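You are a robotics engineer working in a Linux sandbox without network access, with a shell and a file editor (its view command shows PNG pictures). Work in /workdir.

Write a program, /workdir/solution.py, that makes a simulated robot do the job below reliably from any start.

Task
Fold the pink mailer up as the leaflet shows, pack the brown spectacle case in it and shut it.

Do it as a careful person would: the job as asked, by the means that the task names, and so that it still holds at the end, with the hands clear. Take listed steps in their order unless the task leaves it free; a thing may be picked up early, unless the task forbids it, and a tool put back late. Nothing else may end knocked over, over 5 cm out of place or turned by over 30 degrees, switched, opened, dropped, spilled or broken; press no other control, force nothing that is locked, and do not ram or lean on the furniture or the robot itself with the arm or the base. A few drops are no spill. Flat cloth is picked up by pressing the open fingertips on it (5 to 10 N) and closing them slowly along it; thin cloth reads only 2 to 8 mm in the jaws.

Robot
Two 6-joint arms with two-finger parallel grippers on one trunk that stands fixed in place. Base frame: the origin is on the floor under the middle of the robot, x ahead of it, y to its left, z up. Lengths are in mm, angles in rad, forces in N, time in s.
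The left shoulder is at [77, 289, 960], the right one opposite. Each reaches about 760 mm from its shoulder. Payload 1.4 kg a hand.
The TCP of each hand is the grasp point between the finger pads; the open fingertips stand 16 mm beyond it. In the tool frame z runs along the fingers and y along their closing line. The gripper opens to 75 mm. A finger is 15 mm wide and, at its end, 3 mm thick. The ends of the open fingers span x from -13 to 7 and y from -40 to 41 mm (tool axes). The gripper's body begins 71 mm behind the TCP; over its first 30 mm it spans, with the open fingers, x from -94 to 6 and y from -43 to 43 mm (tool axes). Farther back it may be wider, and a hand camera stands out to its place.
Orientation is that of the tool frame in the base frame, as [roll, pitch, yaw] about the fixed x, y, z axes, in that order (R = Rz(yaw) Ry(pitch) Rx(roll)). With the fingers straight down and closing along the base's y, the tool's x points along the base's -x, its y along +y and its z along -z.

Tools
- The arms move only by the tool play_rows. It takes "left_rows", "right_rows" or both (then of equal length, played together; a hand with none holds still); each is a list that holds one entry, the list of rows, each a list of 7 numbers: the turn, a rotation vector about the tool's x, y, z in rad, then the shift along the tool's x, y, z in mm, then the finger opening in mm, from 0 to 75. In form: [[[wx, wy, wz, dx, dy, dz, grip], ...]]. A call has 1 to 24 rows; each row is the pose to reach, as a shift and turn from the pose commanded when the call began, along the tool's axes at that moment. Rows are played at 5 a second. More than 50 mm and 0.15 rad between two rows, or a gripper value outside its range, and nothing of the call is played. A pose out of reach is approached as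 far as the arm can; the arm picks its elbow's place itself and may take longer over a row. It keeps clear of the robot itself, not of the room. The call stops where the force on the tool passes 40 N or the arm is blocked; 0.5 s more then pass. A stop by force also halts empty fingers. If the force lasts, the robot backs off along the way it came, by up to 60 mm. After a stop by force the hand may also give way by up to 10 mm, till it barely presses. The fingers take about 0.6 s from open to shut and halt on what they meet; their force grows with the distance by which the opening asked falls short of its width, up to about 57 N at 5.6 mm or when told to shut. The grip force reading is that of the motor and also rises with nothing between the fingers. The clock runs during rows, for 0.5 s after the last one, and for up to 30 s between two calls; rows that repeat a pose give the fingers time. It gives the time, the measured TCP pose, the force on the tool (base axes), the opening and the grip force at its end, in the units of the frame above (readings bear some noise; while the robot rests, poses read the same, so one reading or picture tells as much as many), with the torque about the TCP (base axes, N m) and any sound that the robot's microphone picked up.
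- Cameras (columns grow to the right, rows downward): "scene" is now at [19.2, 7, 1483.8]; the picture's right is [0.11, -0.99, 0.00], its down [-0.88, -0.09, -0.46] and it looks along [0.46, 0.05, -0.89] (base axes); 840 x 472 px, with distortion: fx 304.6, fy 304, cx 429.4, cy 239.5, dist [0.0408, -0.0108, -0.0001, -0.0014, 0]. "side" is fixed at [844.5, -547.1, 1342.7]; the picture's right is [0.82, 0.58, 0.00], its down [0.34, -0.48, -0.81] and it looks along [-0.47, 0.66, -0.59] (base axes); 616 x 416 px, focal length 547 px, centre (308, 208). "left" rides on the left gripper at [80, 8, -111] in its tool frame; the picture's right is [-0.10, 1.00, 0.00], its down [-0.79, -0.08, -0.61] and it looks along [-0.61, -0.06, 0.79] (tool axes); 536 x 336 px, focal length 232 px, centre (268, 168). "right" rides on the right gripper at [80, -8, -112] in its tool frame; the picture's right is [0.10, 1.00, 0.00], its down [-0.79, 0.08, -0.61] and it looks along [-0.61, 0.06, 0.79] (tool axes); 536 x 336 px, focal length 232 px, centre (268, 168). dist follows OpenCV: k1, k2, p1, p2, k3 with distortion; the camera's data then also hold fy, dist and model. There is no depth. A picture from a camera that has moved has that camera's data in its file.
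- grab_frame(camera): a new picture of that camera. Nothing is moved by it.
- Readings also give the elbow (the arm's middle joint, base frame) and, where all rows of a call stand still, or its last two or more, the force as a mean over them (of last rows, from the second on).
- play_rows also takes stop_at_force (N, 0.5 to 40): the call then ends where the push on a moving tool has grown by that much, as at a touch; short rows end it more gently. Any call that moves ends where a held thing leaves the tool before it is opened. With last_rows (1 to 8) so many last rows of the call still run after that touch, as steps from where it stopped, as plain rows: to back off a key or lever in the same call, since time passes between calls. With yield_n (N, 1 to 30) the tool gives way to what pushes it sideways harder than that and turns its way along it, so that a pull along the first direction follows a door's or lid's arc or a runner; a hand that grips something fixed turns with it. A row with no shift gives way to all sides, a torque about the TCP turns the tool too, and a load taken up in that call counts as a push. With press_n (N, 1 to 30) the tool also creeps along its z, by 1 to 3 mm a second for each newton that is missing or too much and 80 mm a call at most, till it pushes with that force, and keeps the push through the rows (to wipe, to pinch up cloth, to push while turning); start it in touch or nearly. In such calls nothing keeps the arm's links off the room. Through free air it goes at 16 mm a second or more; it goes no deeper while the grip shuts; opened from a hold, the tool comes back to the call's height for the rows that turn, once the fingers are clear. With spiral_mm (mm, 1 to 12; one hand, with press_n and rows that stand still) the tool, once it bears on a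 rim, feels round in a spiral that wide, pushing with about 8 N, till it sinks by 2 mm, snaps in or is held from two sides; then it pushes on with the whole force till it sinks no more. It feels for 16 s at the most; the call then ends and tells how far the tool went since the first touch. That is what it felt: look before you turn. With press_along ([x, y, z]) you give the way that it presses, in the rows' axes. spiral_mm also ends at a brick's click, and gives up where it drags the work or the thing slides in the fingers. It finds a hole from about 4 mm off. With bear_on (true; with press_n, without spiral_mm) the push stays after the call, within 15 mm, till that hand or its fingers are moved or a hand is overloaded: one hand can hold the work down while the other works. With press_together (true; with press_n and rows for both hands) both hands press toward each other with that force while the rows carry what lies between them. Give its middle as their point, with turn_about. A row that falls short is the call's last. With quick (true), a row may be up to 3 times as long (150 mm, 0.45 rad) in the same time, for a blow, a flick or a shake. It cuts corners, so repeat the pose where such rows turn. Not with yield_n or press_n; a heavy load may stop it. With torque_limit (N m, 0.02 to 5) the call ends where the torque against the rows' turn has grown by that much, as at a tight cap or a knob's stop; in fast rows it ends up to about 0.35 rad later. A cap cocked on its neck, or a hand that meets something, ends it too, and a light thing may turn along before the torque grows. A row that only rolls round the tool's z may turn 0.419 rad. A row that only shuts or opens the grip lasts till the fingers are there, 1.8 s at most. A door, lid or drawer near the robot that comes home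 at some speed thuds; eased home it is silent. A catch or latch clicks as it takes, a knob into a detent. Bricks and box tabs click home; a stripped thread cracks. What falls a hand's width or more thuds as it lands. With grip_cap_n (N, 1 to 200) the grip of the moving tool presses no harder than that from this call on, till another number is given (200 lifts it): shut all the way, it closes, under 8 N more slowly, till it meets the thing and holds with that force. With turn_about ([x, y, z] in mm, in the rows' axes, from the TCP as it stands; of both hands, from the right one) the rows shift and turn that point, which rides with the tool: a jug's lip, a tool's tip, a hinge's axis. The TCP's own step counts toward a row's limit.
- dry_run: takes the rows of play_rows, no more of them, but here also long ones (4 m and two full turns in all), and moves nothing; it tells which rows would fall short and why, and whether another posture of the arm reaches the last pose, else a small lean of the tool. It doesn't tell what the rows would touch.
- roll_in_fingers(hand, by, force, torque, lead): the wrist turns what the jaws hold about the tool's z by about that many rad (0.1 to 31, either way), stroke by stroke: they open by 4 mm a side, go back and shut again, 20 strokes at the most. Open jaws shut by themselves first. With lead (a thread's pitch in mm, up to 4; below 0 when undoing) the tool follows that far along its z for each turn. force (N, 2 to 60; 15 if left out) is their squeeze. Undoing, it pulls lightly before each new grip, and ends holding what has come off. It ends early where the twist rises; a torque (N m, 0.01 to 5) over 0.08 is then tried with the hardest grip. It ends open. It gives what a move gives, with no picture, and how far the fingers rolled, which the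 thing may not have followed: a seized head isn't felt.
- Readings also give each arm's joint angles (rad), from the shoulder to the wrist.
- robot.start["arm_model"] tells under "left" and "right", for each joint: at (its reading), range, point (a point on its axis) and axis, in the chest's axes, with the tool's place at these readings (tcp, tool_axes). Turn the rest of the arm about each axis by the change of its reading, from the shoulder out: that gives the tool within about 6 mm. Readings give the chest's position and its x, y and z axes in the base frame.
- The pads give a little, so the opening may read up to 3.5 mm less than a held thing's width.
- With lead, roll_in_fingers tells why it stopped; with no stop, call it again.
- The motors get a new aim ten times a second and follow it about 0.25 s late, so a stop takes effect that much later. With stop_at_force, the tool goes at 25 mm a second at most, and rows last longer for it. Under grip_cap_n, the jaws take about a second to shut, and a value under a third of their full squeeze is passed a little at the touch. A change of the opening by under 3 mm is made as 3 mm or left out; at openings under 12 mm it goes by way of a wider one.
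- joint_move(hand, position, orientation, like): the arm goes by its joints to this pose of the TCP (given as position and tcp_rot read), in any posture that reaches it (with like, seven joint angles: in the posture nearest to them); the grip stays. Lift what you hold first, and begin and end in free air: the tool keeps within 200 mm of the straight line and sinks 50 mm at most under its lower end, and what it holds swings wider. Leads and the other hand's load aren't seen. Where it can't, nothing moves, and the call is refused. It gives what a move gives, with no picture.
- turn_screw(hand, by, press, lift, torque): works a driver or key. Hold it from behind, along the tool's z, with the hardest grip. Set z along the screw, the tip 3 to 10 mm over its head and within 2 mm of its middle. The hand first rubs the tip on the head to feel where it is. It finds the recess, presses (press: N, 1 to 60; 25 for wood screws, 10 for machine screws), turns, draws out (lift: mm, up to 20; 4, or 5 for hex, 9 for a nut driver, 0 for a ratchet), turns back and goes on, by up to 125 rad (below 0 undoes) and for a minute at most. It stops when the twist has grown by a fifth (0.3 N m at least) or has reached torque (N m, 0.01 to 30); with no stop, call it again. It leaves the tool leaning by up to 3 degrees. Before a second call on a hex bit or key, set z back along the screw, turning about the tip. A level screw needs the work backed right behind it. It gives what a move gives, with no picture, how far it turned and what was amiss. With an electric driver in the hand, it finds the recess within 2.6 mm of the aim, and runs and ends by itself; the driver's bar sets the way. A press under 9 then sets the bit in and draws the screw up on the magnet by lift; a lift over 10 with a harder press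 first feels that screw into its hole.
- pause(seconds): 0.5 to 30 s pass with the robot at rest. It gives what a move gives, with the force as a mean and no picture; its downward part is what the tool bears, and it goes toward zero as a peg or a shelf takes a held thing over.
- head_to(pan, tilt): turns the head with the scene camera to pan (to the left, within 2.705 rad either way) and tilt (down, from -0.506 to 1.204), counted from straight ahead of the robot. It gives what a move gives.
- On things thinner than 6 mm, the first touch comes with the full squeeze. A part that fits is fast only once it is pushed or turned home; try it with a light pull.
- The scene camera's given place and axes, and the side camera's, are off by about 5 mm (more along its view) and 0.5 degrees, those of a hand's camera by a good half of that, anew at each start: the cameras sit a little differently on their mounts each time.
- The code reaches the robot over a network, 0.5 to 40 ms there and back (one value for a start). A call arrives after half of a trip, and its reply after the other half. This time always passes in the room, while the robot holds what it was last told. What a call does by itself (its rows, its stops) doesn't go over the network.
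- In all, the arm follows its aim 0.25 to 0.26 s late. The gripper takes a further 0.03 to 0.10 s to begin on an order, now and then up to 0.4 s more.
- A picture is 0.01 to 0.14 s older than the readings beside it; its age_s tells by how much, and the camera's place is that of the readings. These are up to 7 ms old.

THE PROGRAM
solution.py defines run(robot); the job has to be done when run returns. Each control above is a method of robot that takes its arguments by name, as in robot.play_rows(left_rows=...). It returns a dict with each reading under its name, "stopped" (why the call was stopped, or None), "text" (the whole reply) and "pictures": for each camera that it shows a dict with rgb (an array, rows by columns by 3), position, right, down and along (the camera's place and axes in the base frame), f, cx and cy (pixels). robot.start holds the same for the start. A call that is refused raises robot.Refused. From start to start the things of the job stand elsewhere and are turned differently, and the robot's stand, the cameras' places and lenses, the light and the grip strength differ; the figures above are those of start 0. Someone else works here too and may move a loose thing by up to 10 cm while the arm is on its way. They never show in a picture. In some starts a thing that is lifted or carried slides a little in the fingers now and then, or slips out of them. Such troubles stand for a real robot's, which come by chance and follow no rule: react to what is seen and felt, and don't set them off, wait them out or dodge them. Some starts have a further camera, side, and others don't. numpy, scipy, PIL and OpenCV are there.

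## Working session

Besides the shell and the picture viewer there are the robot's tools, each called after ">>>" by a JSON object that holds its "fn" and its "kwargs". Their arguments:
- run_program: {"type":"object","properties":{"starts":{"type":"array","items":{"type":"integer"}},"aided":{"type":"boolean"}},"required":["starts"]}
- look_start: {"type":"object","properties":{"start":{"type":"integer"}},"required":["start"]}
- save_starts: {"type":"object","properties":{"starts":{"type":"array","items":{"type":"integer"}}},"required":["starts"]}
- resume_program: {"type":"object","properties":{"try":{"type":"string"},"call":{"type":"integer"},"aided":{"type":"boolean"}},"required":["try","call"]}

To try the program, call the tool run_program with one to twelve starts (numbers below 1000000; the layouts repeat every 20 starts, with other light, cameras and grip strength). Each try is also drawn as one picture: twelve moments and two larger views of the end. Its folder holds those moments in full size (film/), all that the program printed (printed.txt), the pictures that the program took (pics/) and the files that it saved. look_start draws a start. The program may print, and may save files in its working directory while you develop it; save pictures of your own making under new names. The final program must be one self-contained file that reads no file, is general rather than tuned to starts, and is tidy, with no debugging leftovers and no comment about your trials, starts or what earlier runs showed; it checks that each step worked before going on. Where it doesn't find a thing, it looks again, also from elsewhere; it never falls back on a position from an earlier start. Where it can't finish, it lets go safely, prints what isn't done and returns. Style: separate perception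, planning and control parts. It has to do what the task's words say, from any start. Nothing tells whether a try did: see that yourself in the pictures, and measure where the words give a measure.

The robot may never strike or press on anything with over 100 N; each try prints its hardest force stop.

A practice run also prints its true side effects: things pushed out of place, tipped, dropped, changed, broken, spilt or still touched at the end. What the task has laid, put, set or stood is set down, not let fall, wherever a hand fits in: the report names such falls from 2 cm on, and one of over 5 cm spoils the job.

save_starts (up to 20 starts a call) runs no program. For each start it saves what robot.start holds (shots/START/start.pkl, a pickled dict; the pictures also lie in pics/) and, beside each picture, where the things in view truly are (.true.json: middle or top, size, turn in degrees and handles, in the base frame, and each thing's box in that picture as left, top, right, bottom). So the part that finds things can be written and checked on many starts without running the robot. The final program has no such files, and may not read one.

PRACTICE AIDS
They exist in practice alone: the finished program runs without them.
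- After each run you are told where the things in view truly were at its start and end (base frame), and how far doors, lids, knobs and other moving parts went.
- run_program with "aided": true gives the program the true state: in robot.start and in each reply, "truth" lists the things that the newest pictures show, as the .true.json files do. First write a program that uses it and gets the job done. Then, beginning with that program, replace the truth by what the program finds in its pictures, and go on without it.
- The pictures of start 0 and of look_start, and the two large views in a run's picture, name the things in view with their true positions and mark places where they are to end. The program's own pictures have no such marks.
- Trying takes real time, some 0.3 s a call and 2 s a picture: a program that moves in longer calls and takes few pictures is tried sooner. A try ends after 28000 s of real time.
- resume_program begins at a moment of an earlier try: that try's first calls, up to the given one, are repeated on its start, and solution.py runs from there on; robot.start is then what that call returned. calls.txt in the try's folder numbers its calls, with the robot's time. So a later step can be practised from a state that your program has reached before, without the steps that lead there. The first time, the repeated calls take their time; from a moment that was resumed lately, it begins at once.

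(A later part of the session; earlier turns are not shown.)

```bash
cd /workdir/src; cat p6_plan.py
```

```text
# ------------------------------------------------------------------ planning


def stance(camera, lean_x=0.0, lean_y=0.0):
    """A hand pointing down, its camera toward that bearing, its wrist leant toward x and y."""
    return rotation(np.radians([-lean_y, lean_x, 0])) @ turn(Z, camera) @ np.diag([1.0, -1, -1])


def at(matrix, place, point=TIP, opening=0.0, **push):
    """The way that brings a point of the hand to a place."""
    return Way(pose(matrix, np.asarray(place, float) - matrix @ point), opening, point, **push)


def pad(matrix, toward, opening=OPEN):
    """The inner edge of the fingertip that lies in that direction."""
    return TIP + Y * np.sign(matrix[:, 1] @ toward) * opening / 2


HAND_HULL = np.vstack([finger_corners(1, OPEN), finger_corners(-1, OPEN), PALM, CAMERA_BODY])
INWARD = unit([1, 1, 0])


def is_clear(arm, joints, floor, depth):
    """Whether hand and wrist are above a height, off the robot's body and not too far in."""
    tool, axles, _ = arm.chain(joints)
    points = np.vstack([apply(tool, HAND_HULL), axles[3:] - [40, 0, 40]])
    return (points[:, 2].min() > floor and (points @ INWARD).max() < depth
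            and not ((points[:, 0] < 215) & (points[:, 2] < 875)).any()
            and np.linalg.norm(points[:, :2], axis=1).min() > 190
            and (joints > arm.limits[0] + 0.05).all() and (joints < arm.limits[1] - 0.05).all())


def rest_joints(arm):
    s = SIDES[arm.side]
    return arm.solve(pose(stance(180 - 20 * s), [270, 370 * s, 980]), arm.home)[0]


def survey_joints(arm, frame, seed, count=8):
    """Postures as unlike as may be, one after another, from which the hand sees the blank."""
    random, depth = np.random.default_rng(seed), frame[:3, 3] @ INWARD + 200
    start, options = rest_joints(arm), []
    for _ in range(600):
        target = apply(frame, [random.uniform(-60, 60), random.uniform(-30, 70), 0])
        home = bearing(arm.points[1] - target)
        toward, lean = home + random.uniform(-120, 120), random.uniform(0, 45)
        matrix = stance(home + random.uniform(-100, 100), lean * cos(toward), lean * sin(toward))
        camera = pose(matrix, [0, 0, 0]) @ arm.mount
        place = target - camera[:3, 2] * random.uniform(250, 340) - camera[:3, 3]
        if camera[2, 2] < -0.6:
            joints, miss = arm.solve(pose(matrix, place), start)
            if miss < 1 and 0.5 < joints[2] < 2.7 and is_clear(arm, joints, TABLE_Z + 80, depth):
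                options.append(joints)
        if len(options) == 60:
            break
    chosen = [np.median(options, 0)]
    while len(chosen) <= count:
        chosen.append(max(options, key=lambda a: min(np.linalg.norm(a - b) for b in chosen)))
    route, left = [start], chosen[1:]
    while left:
        route.append(left.pop(np.argmin([np.linalg.norm(a - route[-1]) for a in left])))
    return route[1:]


def lookout_joints(arm, target, toward, distance, near, steepest):
    """The posture in which the hand's camera looks at the target from that bearing.

    The picture begins so near before the target, which keeps the most of it clear of the fingers.
    """
    out = np.array([cos(toward), sin(toward), 0])
    for slant in range(steepest, 80, 5):
        eye = target + distance * (out * sin(slant) + Z * cos(slant))
        lean = bearing([eye[2] - TABLE_Z, distance * sin(slant) - near])
        matrix = stance(toward, *out[:2] * lean)
        joints, miss = arm.solve(pose(matrix, eye - matrix @ arm.mount[:3, 3]), arm.home)
        if miss < 1 and joints[2] > 0.4:
            break
    return joints


def work_frame(table, farther=0):
    """Where on the table the mailer is folded: between the arms, its lid away from them."""
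    footing = [(98, -56, 0), (0, -108, 0), (200, 0, 0)]
    for y in range(-20, 200, 5):
        frame = on_table(425 + farther, y, -70)
        if least_margin(table, apply(frame, footing)) > 20:
            return frame
    raise Trouble("there is no room on the table to fold the mailer")


def can_reach(arm, tools):
    joints = arm.home
    for tool in tools:
        joints, miss = arm.solve(tool, joints)
        if miss > 1 or joints[2] < 0.3:
            return False
    return True


def hovering(way):
    return way.raised(30).backed(35)


def easiest(options, scales, way_for, usable):
    """The usable way with the smallest options, or None."""
    ordered = sorted(product(*options), key=lambda option: np.linalg.norm(np.divide(option, scales)))
    return next(filter(usable, (way_for(*option) for option in ordered)), None)


def can_come_down(arm, frame, way):
    return can_reach(arm, [frame @ stage.tool for stage in (hovering(way), way.raised(30), way)])


def case_grasp(arm, case, place=None):
    """The jaws across the case, the wrist leaning toward its nearer end, so as to reach the place too."""
    end, flank = np.sign(apply(inverse(case), arm.points[1])[:2])

    def way_for(lean, tilt, along):
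        matrix = turn(X, -flank * tilt) @ stance(90 - 90 * end, end * lean)
        return at(matrix, [end * along, 0, 5 + 40 * sin(tilt) + max(lean - 33, 0) / 2], opening=OPEN)

    def usable(way):
        return can_come_down(arm, case, way) and (
            place is None or can_come_down(arm, case_frame(arm, place, way), way))

    return easiest(((0, 15, 30, 40, 47), (0, 6, 12), (0, 20, 40, 55)), (25, 8, 22), way_for, usable)


def case_hook(arm, case):
    """Both fingertips behind a case that lies too far off and broadside to be grasped."""
    end, flank = np.sign(apply(inverse(case), arm.points[1])[:2])

    def way_for(lean, skew, along):
        toward = flank * (90 - skew * end)
        return at(stance(toward, lean * cos(toward), lean * sin(toward)),
                  [end * along, -flank * (42 + 37 * sin(skew)), 18], TIP_EDGE, OPEN)

    return easiest(((30, 40, 45, 50), (0, 15, 30), (0, 20, 40)), (25, 15, 20), way_for,
                   lambda way: can_come_down(arm, case, way))


def case_frame(arm, place, grasp):
    """The case at a place, with the end by which it's grasped toward the arm's shoulder."""
    return on_table(*place[:2], bearing(arm.points[1] - place) + 180 * (grasp.tool[0, 0] < 0))


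def seat_way(held):
    """Sets the held case down on the base, the wrist leaning to the right and away from the lid."""
    level = max((pose(turn(Z, yaw), [0.5, 2, BOARD]) @ held.tool for yaw in (0, 180)), key=lambda tool: tool[0, 0])
    tilt = 17 - np.degrees(np.arcsin(level[1, 2]))
    return at(turn(X, tilt) @ level[:3, :3], apply(level, TIP) + Z * 12 * abs(sin(tilt)))


def packed_grasp(case):
    return Way(case @ at(turn(X, 15) @ stance(0, 25), [15, 2, 12]).tool, 64)


def pressing(arm, place, **push):
    """A shut hand on a place near the table, leaning toward its shoulder as far as it must."""
    home = arm.points[1] - place
    lean, toward = np.clip((np.linalg.norm(home[:2]) - 430) / 3.8, 0, 50), bearing(home)
    return at(stance(toward, lean * cos(toward), lean * sin(toward)), place, **push)


def drag_tracks(arms, table, frame, goal):
    """For each hand, the track of a spot on the blank by which it's slid toward the goal."""
    spots = np.array(list(product(range(-190, 191, 20), range(-90, 251, 20), [BOARD])))
    rim = 18 * np.array([(cos(a), sin(a), 0) for a in range(0, 360, 45)])
    spots = spots[(panel_at(spots[:, None] + rim) >= 0).all(1)]
    for share in (1, 0.6, 0.3):
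        tracks = np.stack([apply(between(frame, goal, part), spots)
                           for part in np.linspace(0, share, 9)], 1)
        usable = np.array([t[:, 0].min() > 315 and least_margin(table, t) > 25 for t in tracks])
        reach = [np.linalg.norm(tracks - arm.points[1], axis=2).max(1) for arm in arms.values()]
        strain = [np.where(usable & (r < 635), np.maximum(r, 520), np.inf) for r in reach]
        apart = tracks[:, None] - tracks[None]
        span = np.linalg.norm(apart[:, :, 0], axis=-1)
        cost = np.where((span > 200) & (apart[..., 1].min(-1) > 150),
                        strain[0][:, None] + strain[1] - span / 3, np.inf)
        if np.isfinite(cost.min()):
            return dict(zip(arms, tracks[list(np.unravel_index(cost.argmin(), cost.shape))]))
    raise Trouble("the blank is out of the hands' reach")


def drag_ways(arm, track, press):
    """The ways of a hand that comes down on a spot, and of one that slides it along a track."""
    down, length = -Z * press, np.linalg.norm(track[-1] - track[0])
    drive = (track[-1] - track[0]) / max(length, 10)
    return ([pressing(arm, track[0] + Z * 50), pressing(arm, track[0] + Z * 4),
             pressing(arm, track[0], force=down)],
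            [pressing(arm, place, force=down + 0.5 * press * drive, drive=drive)
             for place in [*track, track[-1]]])


def lift_landing(arm, frame, out):
    """Open fingers astride a side flap: one comes down inside its top crease, one beyond its edge.

    The wrist leans toward the robot as far as the arm needs for the pivot and the camera has room.
    """
    for lean in (15, 22, 29, 35):
        matrix = turn(np.cross(out, Z), -4.5) @ stance(270, 0, -lean)
        way = at(matrix, out * 134.5 + Z * (BOARD + 5 * sin(lean - 15)), pad(matrix, -out), OPEN)
        if (can_reach(arm, [frame @ lift_way(way, out, tilt).tool for tilt in (0, 25, 50)])
                or apply(frame @ way.tool, CAMERA_BODY)[:, 0].min() < 270):
            break
    return [way.raised(80), way.raised(12), way.raised(4), way.pushing(-Z * 15)]


def lift_way(landed, out, tilt, press=21):
    """The hand pivots on the inner fingertip, so that the outer one takes the flap's edge up."""
    return at(turn(np.cross(out, Z), tilt) @ landed.tool[:3, :3], landed.place(), landed.point,
              landed.opening, force=-Z * press)


def flap_lift_ways():
    """Jaws outside the left flap and over it, then with the blank tilted a lot and a little."""
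    outside, under = (astride("left", out, 7, 30, 45, 2) for out in (220, 194))
    return [outside, under] + [at(turn(X, -tilt) @ under.tool[:3, :3], [-out, 0, height], under.point)
                               for tilt, out, height in ((6, 190, 110), (4, 197, 50))]


def front_pinch_ways():
    """Jaws that slide over the lifted front wall and shut on it, bending it up."""
    matrix = turn(X, 40) @ stance(0, 30)
    return [at(matrix, [28, y, z], pad(matrix, -Y, opening), opening) for y, z, opening in
            ((-91, 6, 62), (-90, 6, 45), (-89, 7, 30), (-80, 13, 15), (-68, 22, 0))]


def through(keys, step=16):
    """Rows of numbers filled in between, so that the first one changes by a step at most."""
    keys = np.array(keys, float)
    rows = [keys[0]]
    for a, b in zip(keys, keys[1:]):
        count = max(1, int(np.ceil(abs(b[0] - a[0]) / step)))
        rows += [a + (b - a) * (k + 1) / count for k in range(count)]
    return rows


def folding(rests, folds, panel, spot, matrix, point=TIP, opening=0.0, stay=0.0):
    """The way that holds creases at the given angles by pushing on a spot of a panel's outside.

    stay is a further force toward the crease, which keeps the finger on and the mailer down.
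    """
    poses = panel_poses({**rests, **folds})
    frame, (creases, axes) = poses[NAMES.index(panel)], crease_lines(poses)
    place = apply(frame, [*spot, -BOARD / 2])
    levers = [np.cross(axes[j], place - creases[j]) for j in map(NAMES.index, folds)]
    moments = [crease_moment(name, angle, rests.get(name, 0)) for name, angle in folds.items()]
    force = np.linalg.lstsq(levers, moments, rcond=None)[0] - frame[:3, :3] @ PANELS[panel][2] * stay
    return at(matrix, place, point, opening, force=force, drive=frame[:3, 2])


def rolling(rests, folds, panel, edge, matrix, opening, stay=0.0, depth=13, back=False):
    """A finger that takes a panel along by its edge and rolls over that onto its face.

    It reaches past the edge by the depth, and pushes with the pad of the outer finger
    or else with the back of the inner one.
    """
    out, frame = PANELS[panel][2], panel_poses({**rests, **folds})[NAMES.index(panel)]
    facing = Y * np.sign(matrix[:, 1] @ -out)
    tip = TIP + facing * (opening / 2 + 2.5 if back else -opening / 2)
    shank = tip + depth * (0.27 * back * facing - Z)
    if matrix @ (tip - shank) @ frame[:3, 2] > 0:
        return folding(rests, folds, panel, edge - out[:2] * depth, matrix, tip, opening, stay)
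    askew = 1 - (matrix @ facing @ frame[:3, 2]) ** 2
    return folding(rests, folds, panel, edge, matrix, shank, opening, stay + 2.5 * askew ** 0.5)


def holding(place, force, *lean):
    """A shut hand that comes down on the base to keep it from sliding."""
    way = at(stance(*lean), [*place, BOARD])
    above = way.backed(90)
    return [above.shifted(-Y * max(above.place()[1] + 30, 0)), way.raised(14), way.raised(4),
            way.pushing(-Z * force)]


def blend(angle, marks, *stances):
    """The stance that lies among those given as the angle does among their marks."""
    return stance(*(np.interp(angle, marks, values) for values in zip(*stances)))


def scoop_ways(rests, angles):
    """Open jaws reach over the lid's left rim, and the lower one takes it up."""
    def way(angle):
        matrix = blend(angle, [15, 88], (270, -62, -10), (235, -69, -20))
        return folding(rests, {"back": angle}, "back", (-82, 128), matrix, pad(matrix, -Z), OPEN)

    return [way(angle) for angle in angles]


def braced(hold, ways):
    """The ways of a holding hand that takes up the sideways push of the other one."""
    return [hold.pushing(-0.7 * way.force * [1, 1, 0]) for way in ways]


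def back_wall_ways(rests, angles):
    def way(angle):
        matrix = blend(angle, [45, 70, 100, 135, 160], (278, -67, -5), (273, -62, 6), (268, -52, 14), (268, -46, 14), (268, -24, 8))
        spot = [np.interp(angle, [70, 120], ends) for ends in ([-64, -64], [130, 110])]
        return folding(rests, {"back": angle}, "back", spot, matrix)

    return [way(angle) for angle in angles]


def squaring_ways(rests):
    """The left hand comes in behind the back wall and pushes it upright."""
    ways = [folding(rests, {"back": angle}, "back", (-77, 100), blend(angle, [60, 95], (285, -44, 13), (280, -44, 8)),
                    TIP_EDGE) for angle in np.linspace(rests["back"] - 8, 96, 5)]
    behind = ways[0].shifted([0, 8, 0])
    return [behind.shifted([-85, -55, 65]), behind.shifted([-58, -4, 12]), behind], ways


def front_grasp(side):
    return at(flanking(side, 23), [-33 * SIDES[side], -56.5, 30], opening=36)


def front_wall_ways(rests, angles):
    def way(angle):
        matrix = blend(angle, [60, 110], (23, 39, -25), (23, 39, -45))
        return rolling(rests, {"front": angle}, "front", np.array([62, -108.0]), matrix, 20, 1)

    return [way(angle) for angle in angles]


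def finger_edges(side, opening):
    """Points along the four long edges of one finger."""
    corners = finger_corners(side, opening).reshape(-1, 4, 3)
    return np.vstack([np.linspace(a, b, 6).reshape(-1, 3) for a, b in zip(corners[:3], corners[1:])])


def nudging(rests, folds, panel, spot, matrix, finger=0, opening=0):
    """Shut fingers, or the one given, push on a panel's outside with whichever part leads.

    The spot is where the tip lies over the panel.
    """
    index = NAMES.index(panel)
    points = np.vstack([finger_edges(side, opening) for side in ([finger] if finger else (1, -1))])
    axes = panel_poses({**rests, **folds})[index, :3, :3]
    flat = (points - TIP - Y * finger * opening / 2) @ matrix.T @ axes + [*spot, 0]
    lead = np.where(panel_at(flat) == index, flat[:, 2], -np.inf).argmax()
    return folding(rests, folds, panel, flat[lead, :2], matrix, points[lead], opening)


def ear_way(rests, ear, angle, matrix):
    spot = [np.interp(angle, [70, 130], ends) for ends in ([138, 135], [69, 76])]
    return nudging(rests, {ear: angle}, ear, np.sign(PANELS[ear][3][0]) * spot, matrix)


EAR_STANCES = {"left back ear": ((248, -46, -5), (273, -39, -23), (276, -8, -38)),
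               "left front ear": ((318, -30, -6), (268, -38, -13), (210, -40, -3)),
               "right back ear": ((224, 35, -23), (228, 42, -22), (236, 12, -40)),
               "right front ear": ((232, 31, -12), (275, 40, -14), (305, 47, -3))}
EAR_HOLDS = {"right": ((78, 0), 14, -5, 36, -4), "left": ((-65, -3), 14, 186, -20, 0)}


def ear_ways(rests, ear, angles):
    return [ear_way(rests, ear, angle, blend(angle, [20, 70, 158], *EAR_STANCES[ear])) for angle in angles]


WALL_HOLDS = {"left": ((-42, -6), 17, 270, -10, -23), "right": ((32, -12), 17, 268, 8, -24)}


def astride(side, out, height, opening, lean, tilt=30, swivel=0):
    """Jaws astride a side flap, placed by the tip of the outer finger and leaning outward."""
    s = -SIDES[side]
    matrix = turn(Z, -swivel * s) @ turn(Y, lean * s) @ stance(270, 0, -tilt)
    return at(matrix, [out * s, 0, height], pad(matrix, X * s, opening), opening)


def roll_grasp(side):
    return astride(side, 112, 24, 36, 0, 40)


def on_outer_wall(angle, radius):
    """How far out and how high a place on a side wall's outer face lies."""
    return (98 + radius * cos(angle) + BOARD / 2 * sin(angle),
            BOARD / 2 + radius * sin(angle) - BOARD / 2 * cos(angle))


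def sheathing(side, push, *row):
    deeper, lift = turn(Y, -row[3] * SIDES[side]) @ -Z, turn(Y, -row[3] * SIDES[side]) @ X * SIDES[side]
    return astride(side, *row).pushing(push * (deeper + 0.7 * lift), deeper)


def sheathe_ways(rests, side):
    """Open jaws slide over the lifted side flap as far as its top crease, raising it a little."""
    out, _, height = np.abs(apply(panel_poses(rests)[NAMES.index(f"{side} inner")], X * -206.5 * SIDES[side]))
    if height > 38:
        rows = [(0, out + 35, height + 10, 44, 38, 27), (1, out + 8, height - 25, 44, 38, 27)]
    else:
        rows = [(0, 220, 7, 36, 42, 5, 16), (1, 196, 7, 36, 42, 5, 16), (3, 172, 6, 34, 42, 8, 10),
                (2, 162, 11, 30, 40, 14, 4), (3, 153, 19, 27, 35, 21)]
    return [sheathing(side, *row) for row in (*rows, (3, 145, 26, 24, 30, 27))]


def clamp_ways(side, radius):
    """The jaws close on the flap, their tips that far from the outer wall's foot."""
    return [sheathing(side, push, *on_outer_wall(34, radius), opening, 27) for push, opening in ((3, 21), (2, 13), (2, 5))]


def crease_ways(side, radius):
    """The shut jaws keep the flap straight while they lay the outer wall down and take it up again."""
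    def way(angle, lean, push):
        held = astride(side, *np.add(on_outer_wall(angle, radius), [0, 1]), 3, lean)
        return held.pushing(turn(Y, angle * SIDES[side]) @ Z * push)

    down = ((26, 14, -2), (17, 2, -3), (8, -9, -4), (3, -20, -6))
    up = ((15, -14, 0), (35, -12, 1), (52, -12, 2), (64, -12, 2), (50, -4, 0), (34, 8, 0))
    return [way(*key) for key in down], [way(*key) for key in up]


def stand_ways(side, angles):
    """With the flap between the wide open jaws, the outer finger stands the outer wall up."""
    inward = [turn(Y, angle * SIDES[side]) @ Z for angle in angles]
    return [astride(side, *on_outer_wall(angle, 44 - angle / 15), OPEN, np.interp(angle, [45, 89], [45, 58]),
                    np.interp(angle, [30, 75], [18, 30])).pushing(np.interp(angle, [35, 65], [1.5, 3.5]) * way, way)
            for angle, way in zip(angles, inward)]


def roll_over_ways(side):
    """The outer finger backs the outer wall while the inner one takes the inner wall down."""
    return [astride(side, 100, height, opening, lean).pushing(-Z * press + X * 1.5 * SIDES[side], -Z)
            for height, opening, lean, press in ((38, 56, 59, 0), (38, 53, 46, 0), (39, 50, 34, 1), (39, 46, 18, 2),
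                                                 (35, 42, 7, 3), (29, 36, 2, 3), (24, 30, 0, 3), (21, 23, 0, 2))]


def crimp_way(side, lean, squeeze, press):
    """The jaws, shut on the roll, lean inward, so that the inner finger drags the inner wall down."""
    s, depth = -SIDES[side], 30
    opening = (8.4 + depth * sin(lean)) / cos(lean)
    way = astride(side, 99.4, 52, opening, -lean)
    corner = way.point - Z * depth / cos(30)
    return at(way.tool[:3, :3], way.place() - Y * depth * sin(30) / cos(30), corner, force=-Z * press,
              torque=-Y * s * squeeze * (depth + 4) * min(lean / 6, 1))


def flanking(side, lean):
    """A hand that comes in from its own side of the mailer, its jaws astride the lid."""
    s = -SIDES[side]
    return stance(90 - 90 * s, lean * s)


def clasp_ways(side):
    """A fingertip that comes to the middle of a closed side wall and pushes on it."""
    s = -SIDES[side]
    way = at(stance(270 - 30 * s, 46 * s, -18), [100 * s, 0, 24], TIP_EDGE)
    return [way.shifted([50 * s, 0, 70]), way.shifted([22 * s, 0, 0]), way.shifted([3 * s, 0, 0]),
            way.pushing(-X * 8 * s)]


def flap_grip_ways(rests, side, flap, corner=False):
    """Open jaws slide over the edge of one of the lid's flaps, or over the tuck flap's corner."""
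    s = -SIDES[side]
    x, y, lean = (57, 231, 60) if corner else (22, 238, 42) if flap == "tuck" else (110, 165, 52)
    flat = {**rests, flap: 0, "back": 90, "lid": 0}
    way = at(flanking(side, lean), apply(panel_poses(flat)[NAMES.index(flap)], [x * s, y, 0]), opening=40)
    return [turned(flat, rests, flap, way.backed(length)) for length in (85, 45, 0)]


def turned(rests, folds, panel, way):
    """The way of a hand that rides on a panel, once creases are folded to new angles."""
    before, after = (panel_poses(angles)[NAMES.index(panel)] for angles in (rests, {**rests, **folds}))
    return Way(after @ inverse(before) @ way.tool, way.opening)


WING_FOLDS = [{"left wing": angle, "right wing": angle} for angle in (20, 36, 53, 70, 86, 42)]
TUCK_FOLDS = [{"tuck": angle} for angle in (20, 34, 48, 62, 76, 37)]


def wing_way(rests, side, angle):
    """One finger takes a wing round, while the other one closes in behind the lid."""
    s, wing, radius = -SIDES[side], f"{side} wing", 29
    opening = radius * sin(max(angle, 90)) + np.interp(angle, [90, 120], [11, 6])
    way = nudging(rests, {wing: angle}, wing, (s * (87.5 + radius), 170), flanking(side, 55), s, opening)
    unbacked = np.array([1, angle < 90, 0])
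    return Way(way.tool, opening, way.point, way.force * unbacked * (angle > rests[wing]), way.drive * unbacked)


def wing_ways(rests, side):
    """The ways by which a hand comes to a bent wing, takes it round to the lid, and lets it go."""
    s = -SIDES[side]
    angles = [*np.linspace(rests[f"{side} wing"] - 16, 112, 7), 127, 142, 155, 166]
    ways = [wing_way(rests, side, angle) for angle in angles]
    matrix = ways[-1].tool[:3, :3]
    out = [at(matrix, [x * s, y, 113], pad(matrix, Y, opening), opening)
           for x, y, opening in ((64, 62, 22), (72, 63, 42), (82, 66, 66))]
    return ([ways[0].shifted([55 * s, 8, 40]), ways[0].shifted([14 * s, 8, 0]), ways[0]],
            ways[1:], [*out, out[-1].backed(70)])


def on_lid(folds, x, y):
    """A place on the outside of the lid or its tuck flap."""
    panel = "tuck" if y > PANELS["tuck"][1][1] else "lid"
    return apply(panel_poses({"back": 90, **folds})[NAMES.index(panel)], [x, y, -BOARD / 2])


LID_AJAR = 58


def lid_crease_ways(rests):
    """The right hand takes the lid down where a push is steep enough not to slide the mailer.

    That is on the tuck flap while the lid stands upright, and on its own edge if it leans already.
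    """
    keys = [(-5, 0, 33, 25, 25, 0), (6, 8, 32, 24, 28, 0.7), (20, 12, 30, 21, 33, 0.9), (42, 10, 25, 16, 38, 0.9),
            (60, 10, 21, 12, 40, 1), (81, 10, 17, 8, 40, 1)]
    ways, leaning = [], rests["lid"] > 18
    for lid, bent, radius, back, lean, force in through(keys, 9):
        folds = {"lid": lid, "tuck": rests["tuck"] + bent}
        push = turn(X, min(lid + folds["tuck"], 90)) @ -Y * force
        if leaning:
            radius, push = np.interp(lid - rests["lid"], [2, 37], [-1, -26]), -Z * 3 * (lid > rests["lid"] + 2)
        if lid > rests["lid"] - (7 if leaning else 12):
            ways.append(at(turn(X, back) @ flanking("right", lean), on_lid(folds, 10, 217.5 + radius), TIP_EDGE,
                           force=push))
    return ways


def lid_way(lid, force, radius=56):
    """The left hand bears on the lid."""
    down = turn(X, lid) @ -Y
    return at(flanking("left", 50), on_lid({"lid": lid}, -10, 107.5 + radius), TIP_EDGE,
              force=down * force, drive=down)


def hook_way(lid, force, backing=0.0, slack=0.0):
    """One finger of the left hand backs the mailer, and the other one bears on the lid, but for the slack."""
    front, rear = on_lid({"lid": lid}, 10, 161), np.array([10, 58.5, 41])
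    opening = min(np.linalg.norm(rear - front) / cos(16) + slack, OPEN)
    matrix = turn(X, bearing((rear - front)[1:])) @ turn(Z, 16) @ flanking("left", 57)
    down = turn(X, lid) @ -Y
    return at(matrix, front, TIP_EDGE - Y * (opening / 2 - slack), opening, force=down * force - Y * backing, drive=down)


def tuck_crease_ways(rests):
    """Both hands' ways: the back of the right one's fingers takes the tuck flap in by its edge."""
    lefts, rights = [], []
    for tuck in (*np.linspace(rests["tuck"], 128, 10), 128):
        slope, force = LID_AJAR + tuck, np.interp(tuck - rests["tuck"], [-5, 45], [0, 5.5])
        edge, lean = on_lid({"lid": LID_AJAR, "tuck": tuck}, -8, 262.5), np.interp(slope, [135, 160, 188], [2, 14, 30])
        depth, push = min(12, edge[2] - 62), turn(X, lean - 24) @ Y
        tip = edge - Z * depth - Y * (2.5 + depth * np.interp(slope, [135, 175], [0.3, -0.1]))
        rights.append(at(turn(X, lean) @ flanking("right", 45), tip, TIP_EDGE, force=push * force, drive=push))
        bearing_down = np.interp(slope, [110, 188], [0.8, 4.5])
        lefts.append(hook_way(LID_AJAR + 2, bearing_down, 0.8 * force - 0.35 * bearing_down))
    return lefts, rights


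def tuck_in_ways(rests):
    """Both hands' ways: the right one's tip takes the tuck flap in by its face and rides down with it.

    The tip keeps its hold at first only while the lid springs against it, so the hook bears late.
    """
    lefts, rights, bent = [], [], rests["tuck"]
    for lid, tuck, slack, back in ((48, bent - 12, 11, 20), (55, bent + 3, 11, 20), (62, bent + 12, 11, 22), (62, 82, 11, 26),
                                   (60, 92, 10, 30), (58, 101, 4, 32), (57, 110, 0, 32), (56, 119, 0, 32), (56, 119, 0, 32), (56, 119, 0, 32),
                                   (62, 119, 0, 32), (67, 119, 0, 34), (71, 117, 0, 36), (73, 112, 0, 38), (73, 102, 0, 40)):
        way = folding({**rests, "back": 90}, {"lid": lid, "tuck": tuck}, "tuck", (-8, 248), turn(X, back) @ flanking("right", 35),
                      TIP_EDGE - Y * 2.5)
        rights.append(way if tuck > bent else way.shifted(0))
        lefts.append(hook_way(59 if slack else lid + 2, 0 if slack else 1.5, max(way.force[1] - 1.5, 0), slack))
    return lefts, rights


def packing_frame(table, farther):
    """Where on the table the tray is packed and shut: near by, its lid pointing away."""
    footing = [(70, -35, 0), (-70, -35, 0)]
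    for step in range(0, 150, 5):
        x, y = 398 + farther + step / 4, step
        frame = on_table(x, y, bearing([x, y]) * 0.5 - 87)
        if least_margin(table, apply(frame, footing)) > max(45 - step / 2, 20):
            return frame
    raise Trouble("there is no room on the table to pack the mailer")
```

```bash
cd /workdir/src; cat p8_steps.py; cat ../odd ../brief
```

```text
# ------------------------------------------------------------------ the job


HANDOVER = np.array([540, -60, TABLE_Z])
PARKING = np.array([314, 104, 0])
SEARCH_PLACES = {"right": [(620, -250), (560, -50), (420, 50)], "left": [(520, 100), (380, 150)]}


def search_views(bench):
    """The scene camera's view, then those of the hands from over the table."""
    bench.rest(*SIDES)
    yield bench.view("scene")
    for side, places in SEARCH_PLACES.items():
        for x, y in places:
            yield bench.peer(side, np.array([x, y, TABLE_Z]))
        bench.rest(side)


def locate_case(bench):
    """Finds the case from afar, then from near by with the right hand's camera."""
    case = next((case for case in map(find_case, search_views(bench)) if case is not None), None)
    if case is None:
        raise Trouble("the case can't be found")
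    if "left" in bench.watching:
        bench.rest("left")
    near = find_case(bench.peer("right", case[:3, 3]), case[:3, 3])
    return case if near is None else near


def take_case(bench, side, case, grasp):
    """Grasps the case and lifts it off the table; returns the hand's way in the case's frame."""
    bench.approach(case, **{side: hovering(grasp)})
    bench.hands.follow(case, {side: [grasp.raised(30), grasp]})
    bench.hands.grip(side, 0, 30, 3)
    held = Way(inverse(case) @ bench.hands.tool(side), 0)
    if abs(bench.hands.width(side) - CASE[1]) > 7:
        raise Trouble("the case isn't in the jaws")
    bench.hands.follow(case, {side: [held.raised(18)]})
    return held


def move_case(bench, side, case, grasp, place):
    held, goal = take_case(bench, side, case, grasp), case_frame(bench.arms[side], place, grasp)
    bench.hands.follow(goal, {side: [held.raised(18), held.pushing(-Z * 2)]}, step=16)
    rep(bench, side, 'set', cams=())
    bench.hands.grip(side, OPEN, rows=2)
    bench.hands.follow(goal, {side: [grasp, grasp.raised(30), hovering(grasp)]})


def pull_case(bench, side, case, hook):
    pulled = hook.shifted(unit(hook.tool[:3, 0] * [1, 1, 0]) * 115)
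    bench.approach(case, **{side: hovering(hook)})
    bench.hands.follow(case, {side: [hook.raised(30), hook, pulled, pulled.raised(70)]}, step=8)


def fetch_case(bench, case, place):
    """Brings the case to a place, or at least nearer to the right hand."""
    for side, goal in (("right", place), ("right", HANDOVER), ("left", HANDOVER)):
        grasp = case_grasp(bench.arms[side], case, goal)
        if grasp:
            return move_case(bench, side, case, grasp, goal)
    for side in ("right", "left"):
        hook = case_hook(bench.arms[side], case)
        if hook:
            return pull_case(bench, side, case, hook)
    raise Trouble("the case is out of reach")


def park_case(bench, place):
    """Sets the case aside, where it's clear of the folding and easy to take."""
    for _ in range(5):
        case = locate_case(bench)
        print('case', case[:2, 3].round(), round(heading(case)), 'goal', place[:2].round(), TRUTH['C']['centre'], TRUTH['C']['yaw'], TRUTH['C']['tilt'])
        if np.linalg.norm(case[:2, 3] - place[:2]) < 25:
            return
        bench.attempt(fetch_case, case, place)
    raise Trouble("the case can't be set aside")


def slide_blank(bench, work):
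    """Two fingertips slide the blank toward the work frame."""
    tracks = drag_tracks(bench.arms, bench.table, bench.frame, work)
    plans = {side: drag_ways(bench.arms[side], track, 9) for side, track in tracks.items()}
    bench.approach(ROOM, **{side: down[0] for side, (down, _) in plans.items()})
    bench.hands.follow(ROOM, {side: down for side, (down, _) in plans.items()})
    bench.hands.drive(ROOM, {side: along for side, (_, along) in plans.items()}, step=10)
    bench.rise(60, *SIDES)
    bench.overlook()


def lift_side_flap(bench, side):
    """Pinches the flat inner wall against its crease and pivots, so that it keeps a set."""
    out = X * -SIDES[side]
    landing = lift_landing(bench.arms[side], bench.frame, out)
    bench.hold(side, landing)
    landed = bench.here(side, landing[0].point)
    bench.move(side, [lift_way(landed, out, tilt) for tilt in (-1.5, -0.5)])
    bench.hands.grip(side, 0, 13, 6)
    for tilts in ((0.5, 1.5, 2.5, 4, 6), (9, 13, 18), (24, 30), (36,), (42,), (48,)):
        ways = [lift_way(landed, out, tilt) for tilt in tilts]
        if bench.hands.width(side) < 32 or not can_reach(bench.arms[side], [bench.frame @ ways[-1].tool]):
            break
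        bench.move(side, ways, grip=0, step=2, grip_cap_n=14 if tilts[0] < 9 else 20)
    rep(bench, side, 'up', cams=())
    bench.hands.grip(side, OPEN)
    bench.move(side, [lift_way(landed, out, 15, 5), lift_way(landed, out, 15, 0).raised(50)], grip=OPEN)


def lift_front_wall(bench):
    """The left hand tilts the blank by its flap, so that the right one can take the front wall."""
    outside, under, lifted, lowered = flap_lift_ways()
    bench.hold("left", [outside.raised(90), outside.raised(12), outside, under])
    bench.hands.grip("left", 0, 15, 2)
    bench.move("left", [lifted], grip=0)
    pinch = front_pinch_ways()
    bench.hold("right", [pinch[0].backed(110), pinch[0]])
    rep(bench, 'right', 'under', pinch[0].point); zs(bench)
    bench.move("left", [lowered], grip=0)
    bench.move("right", pinch[1:], grip_cap_n=200)
    bench.hands.grip("right", 0, 30, 2)
    rep(bench, 'right', 'clamp')
    bench.move("left", [under.raised(8)], grip=0)
    bench.hands.grip("left", 36, rows=1)
    bench.move("left", [outside.shifted([-10, 0, 4]), outside.shifted([-20, 0, 60])])
    bench.move("right", [pinch[-1].pushing(-Z * 4)])
    rep(bench, 'right', 'press')
    bench.move("right", [*pinch[-2::-1], pinch[0].backed(110)], grip_cap_n=200)


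def scoop_back_wall(bench):
    """A press on the lifted front wall tips the lid off the table, so that a finger gets under."""
    rests = bench.angles
    hold = holding((-10, -8), 18, 12, 8, -33)
    touch, flat = (at(hold[-1].tool[:3, :3], [-25, -56.5 - 32 * cos(a), BOARD + 32 * sin(a)])
                   for a in (rests["front"], 0))
    bench.hold("right", [touch.raised(70), touch.raised(8), touch, flat.pushing(-Z * 6)])
    rep(bench, 'right', 'seesaw', cams=('side',))
    under = scoop_ways(rests, [8])[0].shifted([4, -4, 0])
    bench.hold("left", [under.shifted([-90, -40, 90]), under.shifted([-72, -5, 25]), under.shifted([-62, 0, 0]), under])
    rep(bench, 'left', 'under', under.point, cams=('side',))
    bench.move("right", [flat, touch.raised(15), hold[-1].raised(45), *hold[1:]])
    rep(bench, 'right', 'hold', cams=('side',))
    bench.drive(left=scoop_ways(rests, [20, 32, 44, 56, 68, 78, 86, 88]))
    rep(bench, 'left', 'end', under.point, cams=('side',))
    back = scoop_ways({**rests, "back": 43}, [70, 55, 43])
    clear = back[-1].shifted([0, 10, -10])
    bench.move("left", [*back, clear, clear.shifted([-85, -10, 25]), clear.shifted([-100, -40, 80])])
    bench.leave("right")


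def raise_back_wall(bench):
    """Folds the back wall far over, so that it springs back to about upright."""
    rests = bench.angles
    rest = rests["back"]
    hold = holding((20, -33), 12, 11, 28, -42)
    bench.hold("right", hold)
    ways = back_wall_ways(rests, [*np.linspace(rest - 8, 110, 8), 119, 128, 136, 143, 149, 152, 152])
    behind = ways[0].shifted(np.array([0, sin(rest), -cos(rest)]) * np.interp(rest, [45, 80], [26, 10]) + Z * 4)
    entry = (([-120, -40, 80], 22), ([-100, -5, 20], 22), ([-58, 6, -1], 15), ([0, 6, -3], 3))
    bench.hold("left", [behind.shifted(shift).swivelled(angle) for shift, angle in entry])
    bench.drive(left=ways, right=braced(hold[-1], ways))
    rep(bench, 'left', 'end', cams=())
    back = back_wall_ways({**rests, "back": 78}, [132, 117, 102, 89, 78])
    bench.move_both(left=back, right=[hold[-1]])
    bench.move("left", [back[-1].shifted([0, 22, -3]), back[-1].shifted([-60, 30, 20]), back[-1].shifted([-110, 15, 60])])
    bench.leave("right")


def raise_front_wall(bench):
    rests = bench.angles
    hold = holding((0, 13), 19, 182, -26, -8)
    ways = front_wall_ways(rests, [*np.linspace(rests["front"], 130, 10), 140, 148, 156, 163, 168, 168])
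    bench.hold("left", hold)
    bench.hold("right", [ways[0].shifted([0, -30, 70]), ways[0].shifted([0, -14, 3]), ways[0].shifted([0, -3, 0])])
    bench.drive(right=ways, left=braced(hold[-1], ways))
    rep(bench, 'right', 'end', cams=())
    back = front_wall_ways({**rests, "front": 90}, [145, 130, 115, 100, 88])
    bench.move_both(right=back, left=[hold[-1]])
    bench.move("right", [back[-1].shifted([0, -15, 5]), back[-1].shifted([20, -25, 70])])
    bench.leave("left")


def fold_ears(bench, side, ears):
    """One hand holds the base while the other bends ears in far enough to stay."""
    rests = dict(bench.angles)
    bench.hold(OTHER[side], holding(*EAR_HOLDS[OTHER[side]]))
    for ear in ears:
        ways = ear_ways(rests, ear, [*np.linspace(rests[ear] - 25, 140, 10), 152, 158])
        above = ways[0].backed(100) if "back" in ear else ways[0].raised(70)
        if ear == ears[0]:
            bench.approach(**{side: above})
        bench.move(side, [above, ways[0].backed(0)])
        bench.drive(**{side: ways[1:]})
        rep(bench, side, 'end', cams=('side',))
        rests[ear] = 78
        back = ear_ways(rests, ear, [140, 120, 100])
        bench.move(side, [*back, back[-1].backed(100)])
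    bench.leave(OTHER[side])


def take_front_wall(bench, side):
    grasp = front_grasp(side)
    bench.hold(side, [grasp.raised(90), grasp.raised(30), grasp])
    bench.hands.grip(side, 0, 15, 3)


def leave_front_wall(bench, side):
    bench.hands.grip(side, front_grasp(side).opening, rows=2)
    bench.move(side, [front_grasp(side).raised(90)])


def shift_tray(bench, goal):
    """Takes the tray by its front wall and slides it to a frame."""
    take_front_wall(bench, "left")
    held = Way(bench.here("left").tool, 0)
    bench.frame = goal
    bench.move("left", [held], step=6)
    leave_front_wall(bench, "left")


def square_walls(bench):
    """Sets front and back wall upright against each other, so that their ears stand low enough for the rolls."""
    come, push = squaring_ways(bench.angles)
    take_front_wall(bench, "right")
    bench.hold("left", come)
    bench.drive(2, left=push)
    rep(bench, 'left', 'end', TIP_EDGE)
    bench.move("left", [push[2].shifted([0, 8, 0]), *come[::-1]])
    leave_front_wall(bench, "right")


def hold_tray(bench, side):
    """A hand keeps the tray in place: by the roll on its side if that is closed, else by the base."""
    if not is_closed(bench.angles, side):
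        return bench.hold(side, holding(*WALL_HOLDS[side]))
    grasp = roll_grasp(side)
    bench.hold(side, [grasp.raised(90), grasp.raised(40), grasp])
    bench.hands.grip(side, 0, 20, 3)
    bench.move(side, [Way(bench.here(side).tool, 0, force=-Z * 10)])
    bench.frame = bench.frame @ pose(np.eye(3), X * (bench.here(side).place() - apply(grasp.tool, TIP)))


def release_tray(bench, side):
    if is_closed(bench.angles, side):
        bench.move(side, [bench.here(side)])
        bench.hands.grip(side, roll_grasp(side).opening, rows=2)
    bench.leave(side)


def crease_side_wall(bench, side):
    """Breaks in the creases at the outer wall's top and foot, which the softer third one would spare."""
    hold_tray(bench, OTHER[side])
    sheathe = sheathe_ways(bench.angles, side)
    bench.hold(side, [sheathe[0].raised(90), sheathe[0].raised(12), sheathe[0]])
    bench.drive(5, **{side: sheathe[1:]})
    for radius in np.arange(52, 68, 4) + 5 * is_closed(bench.angles, OTHER[side]):
        bench.drive(5, **{side: clamp_ways(side, radius)})
        bench.hands.grip(side, 0, 45, 5)
        rep(bench, side, 'clamp', sheathe[-1].point)
        down, up = crease_ways(side, min(radius, 57))
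        if bench.passes(side, down, 15, step=5, grip=0):
            bench.hands.dwell(8)
            if bench.passes(side, up, 15, step=5, grip=0):
                bench.felt.add(f"{side} wall creased")
                break
        bench.hands.grip(side, 21)
    bench.hands.grip(side, 30)
    here = bench.here(side)
    bench.move(side, [here.backed(0), here.backed(90)])
    release_tray(bench, OTHER[side])


def crimp_side_wall(bench, side):
    """The shut jaws lean inward till the tabs click, then ease off. Returns whether they did."""
    for lean in range(0, 37, 4):
        bench.move(side, [crimp_way(side, lean, 57, min(4 + lean / 2, 12))], grip_cap_n=200)
        clicked = "click" in bench.hands.reading["text"]
        if clicked:
            break
    rep(bench, side, f'crimp{lean}')
    for cap in (57, 38, 22, 10):
        bench.move(side, [crimp_way(side, lean + 5, cap, cap / 5)], grip_cap_n=cap)
        bench.hands.grip(side, 0, cap, 2)
    way = crimp_way(side, lean + 5, 0, 0)
    way.opening = bench.hands.width(side) + 14
    bench.move(side, [way], grip_cap_n=200)
    bench.hands.grip(side, way.opening, rows=2)
    bench.move(side, [way.backed(25), way.backed(45), way.backed(45).raised(50)])
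    return clicked


def close_side_wall(bench, side):
    """Stands the outer wall up and rolls the inner one over the ears, till its tabs click."""
    rests, other = bench.angles, OTHER[side]
    hold_tray(bench, other)
    stand = stand_ways(side, [*np.linspace(min(rests[f"{side} outer"], 25) - 10, 89, 5), 89])
    bench.hold(side, [stand[0].backed(90), stand[0].backed(0)])
    for ways in (stand[1:], roll_over_ways(side)):
        bench.drive(6, **{side: ways})
    for cap in (12, 30):
        bench.move(side, [crimp_way(side, 0, cap, 2)], grip_cap_n=cap)
        bench.hands.grip(side, 0, cap, 3)
        rep(bench, side, 'squeeze', stand[0].point)
    if bench.hands.width(side) < 5:
        raise Trouble(f"the {side} wall isn't in the jaws")
    release_tray(bench, other)
    bench.rest(other)
    if crimp_side_wall(bench, side):
        bench.angles = {**rests, **locked({**rests, **roll(side, 90, 179)})}


def pack_case(bench):
    case = locate_case(bench)
    grasp = case_grasp(bench.arms["right"], case)
    print('case', case[:2, 3].round(), round(heading(case)), TRUTH['C']['centre'], TRUTH['C']['yaw'])
    if grasp is None:
        fetch_case(bench, case, apply(bench.frame, PARKING))
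        return
    seated = seat_way(take_case(bench, "right", case, grasp))
    for shift in ([225, 10, 18], [215, -10, 72], [0, -10, 72]):
        bench.move("right", [seated.shifted(shift)], step=20)
        if abs(bench.hands.width("right") - CASE[1]) > 7:
            raise Trouble("the case has slipped")
        rep(bench, 'right', 'over', cams=())
    bench.move("right", [seated.raised(55)])
    seat_case(bench, seated)


def centre_case(bench):
    """Takes the packed case again and sets it in the middle, so that the wings have room."""
    grasp = packed_grasp(bench.case)
    bench.hold("right", [grasp.shifted([30, -30, 110]), grasp.raised(55), grasp])
    bench.hands.grip("right", 0, 30, 3)
    held = Way(bench.here("right").tool, 0)
    bench.move("right", [held.raised(6)])
    seat_case(bench, seat_way(Way(inverse(bench.case) @ held.tool)))


def seat_case(bench, seated):
    bench.move("right", [seated.raised(8), seated.pushing(-Z * 3)])
    rep(bench, 'right', 'down')
    seated.opening = 62
    bench.hands.grip("right", 62, rows=2)
    bench.move("right", [seated, seated.raised(55), seated.shifted([30, -30, 110])])


def carry_tray(bench, goal):
    """Takes the packed tray between both hands and slides it to a frame."""
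    clasps = {side: clasp_ways(side) for side in SIDES}
    bench.approach(**{side: ways[0] for side, ways in clasps.items()})
    bench.move_both(**{side: ways[1:-1] for side, ways in clasps.items()})
    start, count = bench.frame, 2 + int(np.abs(difference(bench.frame, goal) / [6, 6, 6, 20, 20, 20]).max())
    for share in np.linspace(0, 1, count):
        bench.frame = between(start, goal, share)
        bench.move_both(**{side: ways[-1:] for side, ways in clasps.items()})
    rep(bench, 'left', 'carried'); rep(bench, 'right', 'carried')
    bench.move_both(**{side: ways[-2::-1] for side, ways in clasps.items()})


def bend_flaps(bench, flaps, stages):
    """Each hand named takes a flap of the lid and leads it through folds, so that they keep a set."""
    rests = bench.angles
    entries = {side: flap_grip_ways(rests, side, flap) for side, flap in flaps.items()}
    bench.approach(**{side: ways[0] for side, ways in entries.items()})
    bench.move_both(**entries)
    bench.hands.play({side: [(bench.hands.goal[side], NO_LOAD, 0)] * 3 for side in flaps}, grip_cap_n=30)
    for folds in stages:
        ways = {side: turned(rests, folds, flap, entries[side][-1]) for side, flap in flaps.items()}
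        press = -Z * 4 / len(flaps) * (folds is not stages[-1])
        bench.hands.follow(bench.frame, {side: [way.pushing(press)] for side, way in ways.items()}, grip=0)
        rep(bench, list(flaps)[0], 'bend')
    bench.move_both(**{side: [way, way, way.backed(60)] for side, way in ways.items()})
    rep(bench, list(flaps)[0], 'free')


def bend_wings(bench):
    bend_flaps(bench, {side: f"{side} wing" for side in SIDES}, WING_FOLDS)


def bend_tuck(bench):
    bend_flaps(bench, {"left": "tuck"}, TUCK_FOLDS)


def double_wing(bench, side):
    """While the lid is held by its tuck flap, a bent wing is folded flat on it, so that it stays square."""
    other = OTHER[side]
    hold = flap_grip_ways(bench.angles, other, "tuck", corner=True)
    come, push, leave = wing_ways(bench.angles, side)
    bench.hold(other, hold)
    bench.hands.grip(other, 0, 45, 3)
    held = Way(hold[-1].tool, 0, force=-Z * 4)
    bench.move(other, [held])
    bench.hold(side, come)
    bench.drive(3, **{side: push, other: braced(held, push)})
    bench.hands.grip(side, 2, rows=2)
    bench.hands.dwell(1.5)
    rep(bench, side, 'flat', push[-1].point)
    bench.move_both(**{side: leave, other: [held]})
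    rep(bench, side, 'free', push[-1].point)
    bench.move(other, [Way(held.tool), hold[-1], *hold[::-1]])


def crease_lid(bench):
    """Takes the lid down once, so that it stays half shut."""
    ways = lid_crease_ways(bench.angles)
    bench.hold("right", [ways[0].shifted([15, 5, 35]), ways[0].shifted([0, 6, 8])])
    bench.move("right", ways, step=8)
    rep(bench, 'right', 'lower', TIP_EDGE)
    bench.move("right", [ways[-1].shifted([0, 8, 40]), ways[-1].shifted([0, 30, 85]), ways[-1].shifted([40, 30, 110])])


def hook_lid(bench, hook):
    bench.hold("left", [hook.shifted([-110, 35, 70]), hook.shifted([0, 22, 28]), hook.shifted([0, 10, 4]), hook.shifted([0, 3, 0])])


def unhook_lid(bench):
    bench.move("left", bench.entries["left"][::-1])


def fold_tuck(bench):
    """While the left hand holds the lid ajar, the right one takes the tuck flap well past square."""
    hook, fold = tuck_crease_ways(bench.angles)
    hook_lid(bench, hook[0])
    bench.hold("right", [fold[0].shifted([60, -22, 40]), fold[0].shifted([0, -14, 4])])
    bench.chase(left=hook[:1] * 2 + hook, right=[fold[0].shifted([0, -y, 4]) for y in (6, 0)] + fold)
    rep(bench, 'right', 'bent', TIP_EDGE)
    reached = bench.here("right", TIP_EDGE).place()[1]
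    back = [way.shifted(0) for way in fold[-2:1:-2] if way.place()[1] < reached + 5]
    bench.move_both(right=[*back, fold[1].shifted([0, -15, 0])], left=[hook[0].shifted([0, 5, 0])])
    bench.move("right", bench.entries["right"])
    unhook_lid(bench)


def shut_lid(bench):
    """The left hand brings the lid down while the right one steers the tuck flap inside the front wall."""
    hook, tuck = tuck_in_ways(bench.angles)
    hook_lid(bench, hook[0])
    bench.hold("right", [tuck[0].shifted([50, -15, 40]), tuck[0].shifted([0, 0, 8])])
    tucked = bench.chase(left=hook, right=tuck)
    rep(bench, 'right', 'in', TIP_EDGE)
    way = bench.here("right")
    bench.move_both(right=[way.shifted([0, -20, 8]), way.shifted([70, -40, 40])],
                    left=[hook_way(78, 4) if tucked else hook[0]])
    rep(bench, 'left', 'alone', hook[0].point)
    if tucked:
        bench.drive(6, left=[hook_way(lid, 5) for lid in (82, 88)])
    rep(bench, 'left', 'shut', hook[0].point)
    unhook_lid(bench)


def press_lid(bench):
    """Presses the lid home near its front edge."""
    touch = lid_way(bench.angles["lid"], 0, 92)
    bench.hold("left", [touch.raised(60), touch.raised(10), touch])
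    bench.move("left", [lid_way(90, 2, 92), lid_way(90, 10, 92)], step=4)
    rep(bench, 'left', 'home', TIP_EDGE)
    bench.felt.add("lid pressed")
    bench.rise(50, "left")
#!/bin/sh
# odd RUN : only unusual steps
/workdir/brief $1 | python3 -c "
import sys,re
L=[l.rstrip() for l in sys.stdin if '~~' not in l and 'left the tool' not in l and 'click, click' not in l]
def name(l):
    m=re.match(r'\d+@\d+ ([a-z ]+?) (\d) ',l); return m and (m[1],int(m[2]))
for i,l in enumerate(L):
    n=name(l); m=re.match(r'\d+@.*?\[(\S+) (\S+) (\S+)\]',l)
    if l.startswith('    packed'):
        if name(L[i-1]) and name(L[i-1])[0] in('pack case','centre case'): print(l)
        continue
    if l.startswith('    case'): continue
    if m:
        end=next((k for k in range(i,len(L)) if L[k].startswith('===')),len(L))
        again=n and n[0] not in('slide blank','shift tray') and (n[1]>1 or any(name(k)==(n[0],2) for k in L[i:end]))
        if not(again or abs(float(m[1]))>6 or abs(float(m[2]))+abs(float(m[3]))>22 or not n or n[0]=='centre case'): continue
    print(re.sub(r' +',' ',l.replace('/workdir/runs/',''))[:125])
"
#!/bin/sh
# brief RUN : one line per step
for d in /workdir/runs/$1*; do echo "=== $d"; grep -h '~~\|^LOOK\|^>>\|TROUBLE\|^case\|^packed\|^calib\|^[a-z_]*: \|!!' $d/out.txt | python3 -c "
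import sys,re
old={};pre=''
for l in sys.stdin:
    l=l.rstrip()
    if l.startswith('>>'): pre+=l[3:]+' ';continue
    if l.startswith('LOOK'):
        A=dict(re.findall(r'(\w+)=(-?\d+)',l));ch=' '.join(f'{k}={v}' for k,v in {**{k:'0' for k in old},**A}.items() if abs(int(v)-int(old.get(k,0)))>2);old=A
        m=re.match(r'LOOK(\d+) call (\d+) t(\d+) at (\S+) moved (\[.*?\]) vs (\[.*?\]) (\S+)',l);c=re.search(r'case.*',l)
        sq=lambda s:re.sub(r'[ .]+',' ',s).replace('[ ','[').replace(' ]',']').replace('-0','0')
        print(f'{m[1]}@{m[2]} {pre}{m[4]} {sq(m[5])} {ch}',('vs'+m[6]) if max(abs(float(x)) for x in m[6][1:-1].split())>3 else '',m[7] if float(m[7])<.7 else '',l[l.index('ERR'):] if re.search(r'ERR \S',l) else '');pre=''
    else: print('   ',re.sub(r'the commanded pose is now the measured one|approached as far as the arm can','',l.strip())[:150])
"; tail -3 $d/printed.txt 2>/dev/null; done
```

```bash
cd /workdir; ls runs/106_start24/pics | head -80; cat dev/mont.py; which black autopep8 yapf pyflakes flake8 ruff pylint; python3 -c "import pyflakes" ; awk 'length>110' src/p[1-9]_*.py | wc -l;  awk 'length>100' src/p[1-9]_*.py | wc -l; awk 'length>120' src/p[1-9]_*.py | wc -l; nproc
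```

```text
000_left.json
000_left.png
000_right.json
000_right.png
000_scene.json
000_scene.png
000_side.json
000_side.png
002_scene.json
002_scene.png
004_left.json
004_left.png
007_left.json
007_left.png
009_left.json
009_left.png
011_left.json
011_left.png
014_left.json
014_left.png
016_left.json
016_left.png
019_left.json
019_left.png
021_left.json
021_left.png
027_right.json
027_right.png
029_right.json
029_right.png
032_right.json
032_right.png
034_right.json
034_right.png
037_right.json
037_right.png
039_right.json
039_right.png
042_right.json
042_right.png
044_right.json
044_right.png
048_scene.json
048_scene.png
051_left.json
051_left.png
053_left.json
053_left.png
055_left.json
055_left.png
058_left.json
058_left.png
060_left.json
060_left.png
069_left.json
069_left.png
075_right.json
075_right.png
077_right.json
077_right.png
080_right.json
080_right.png
082_right.json
082_right.png
084_right.json
084_right.png
087_right.json
087_right.png
089_right.json
089_right.png
091_right.json
091_right.png
095_scene.json
095_scene.png
102_left.json
102_left.png
104_left.json
104_left.png
106_left.json
106_left.png
import sys,glob
from PIL import Image,ImageDraw
def mont(files,cols,out='/tmp/a.png',scale=1,crop=None):
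    ims=[]
    for f in files:
        im=Image.open(f).convert('RGB')
        if crop and 'side' in f: im=im.crop(crop)
        ims.append(im)
    h=int(max(i.size[1] for i in ims)*scale)
    ims=[i.resize((int(i.size[0]*h/i.size[1]),h),Image.LANCZOS) for i in ims]
    for i,f in zip(ims,files): ImageDraw.Draw(i).text((3,3),f.split('/')[-1],fill=(0,255,0))
    rows=[ims[i:i+cols] for i in range(0,len(ims),cols)]
    W=Image.new('RGB',(max(sum(i.size[0] for i in r) for r in rows),h*len(rows)))
    for y,r in enumerate(rows):
        x=0
        for i in r: W.paste(i,(x,y*h));x+=i.size[0]
    W.save(out)
if __name__=='__main__':
    import argparse
    p=argparse.ArgumentParser();p.add_argument('f',nargs='+');p.add_argument('-c',type=int,default=3);p.add_argument('-s',type=float,default=1);p.add_argument('--crop',default=None);p.add_argument('-o',default='/tmp/a.png')
    a=p.parse_args();mont(a.f,a.c,a.o,a.s,tuple(map(int,a.crop.split(','))) if a.crop else None)
40
121
13
2which: no black in (/usr/local/sbin:/usr/local/bin:/usr/sbin:/usr/bin:/sbin:/bin)
which: no autopep8 in (/usr/local/sbin:/usr/local/bin:/usr/sbin:/usr/bin:/sbin:/bin)
which: no yapf in (/usr/local/sbin:/usr/local/bin:/usr/sbin:/usr/bin:/sbin:/bin)
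which: no pyflakes in (/usr/local/sbin:/usr/local/bin:/usr/sbin:/usr/bin:/sbin:/bin)
which: no flake8 in (/usr/local/sbin:/usr/local/bin:/usr/sbin:/usr/bin:/sbin:/bin)
which: no ruff in (/usr/local/sbin:/usr/local/bin:/usr/sbin:/usr/bin:/sbin:/bin)
which: no pylint in (/usr/local/sbin:/usr/local/bin:/usr/sbin:/usr/bin:/sbin:/bin)
Traceback (most recent call last):
  File "<string>", line 1, in <module>
    import pyflakes
ModuleNotFoundError: No module named 'pyflakes'
```

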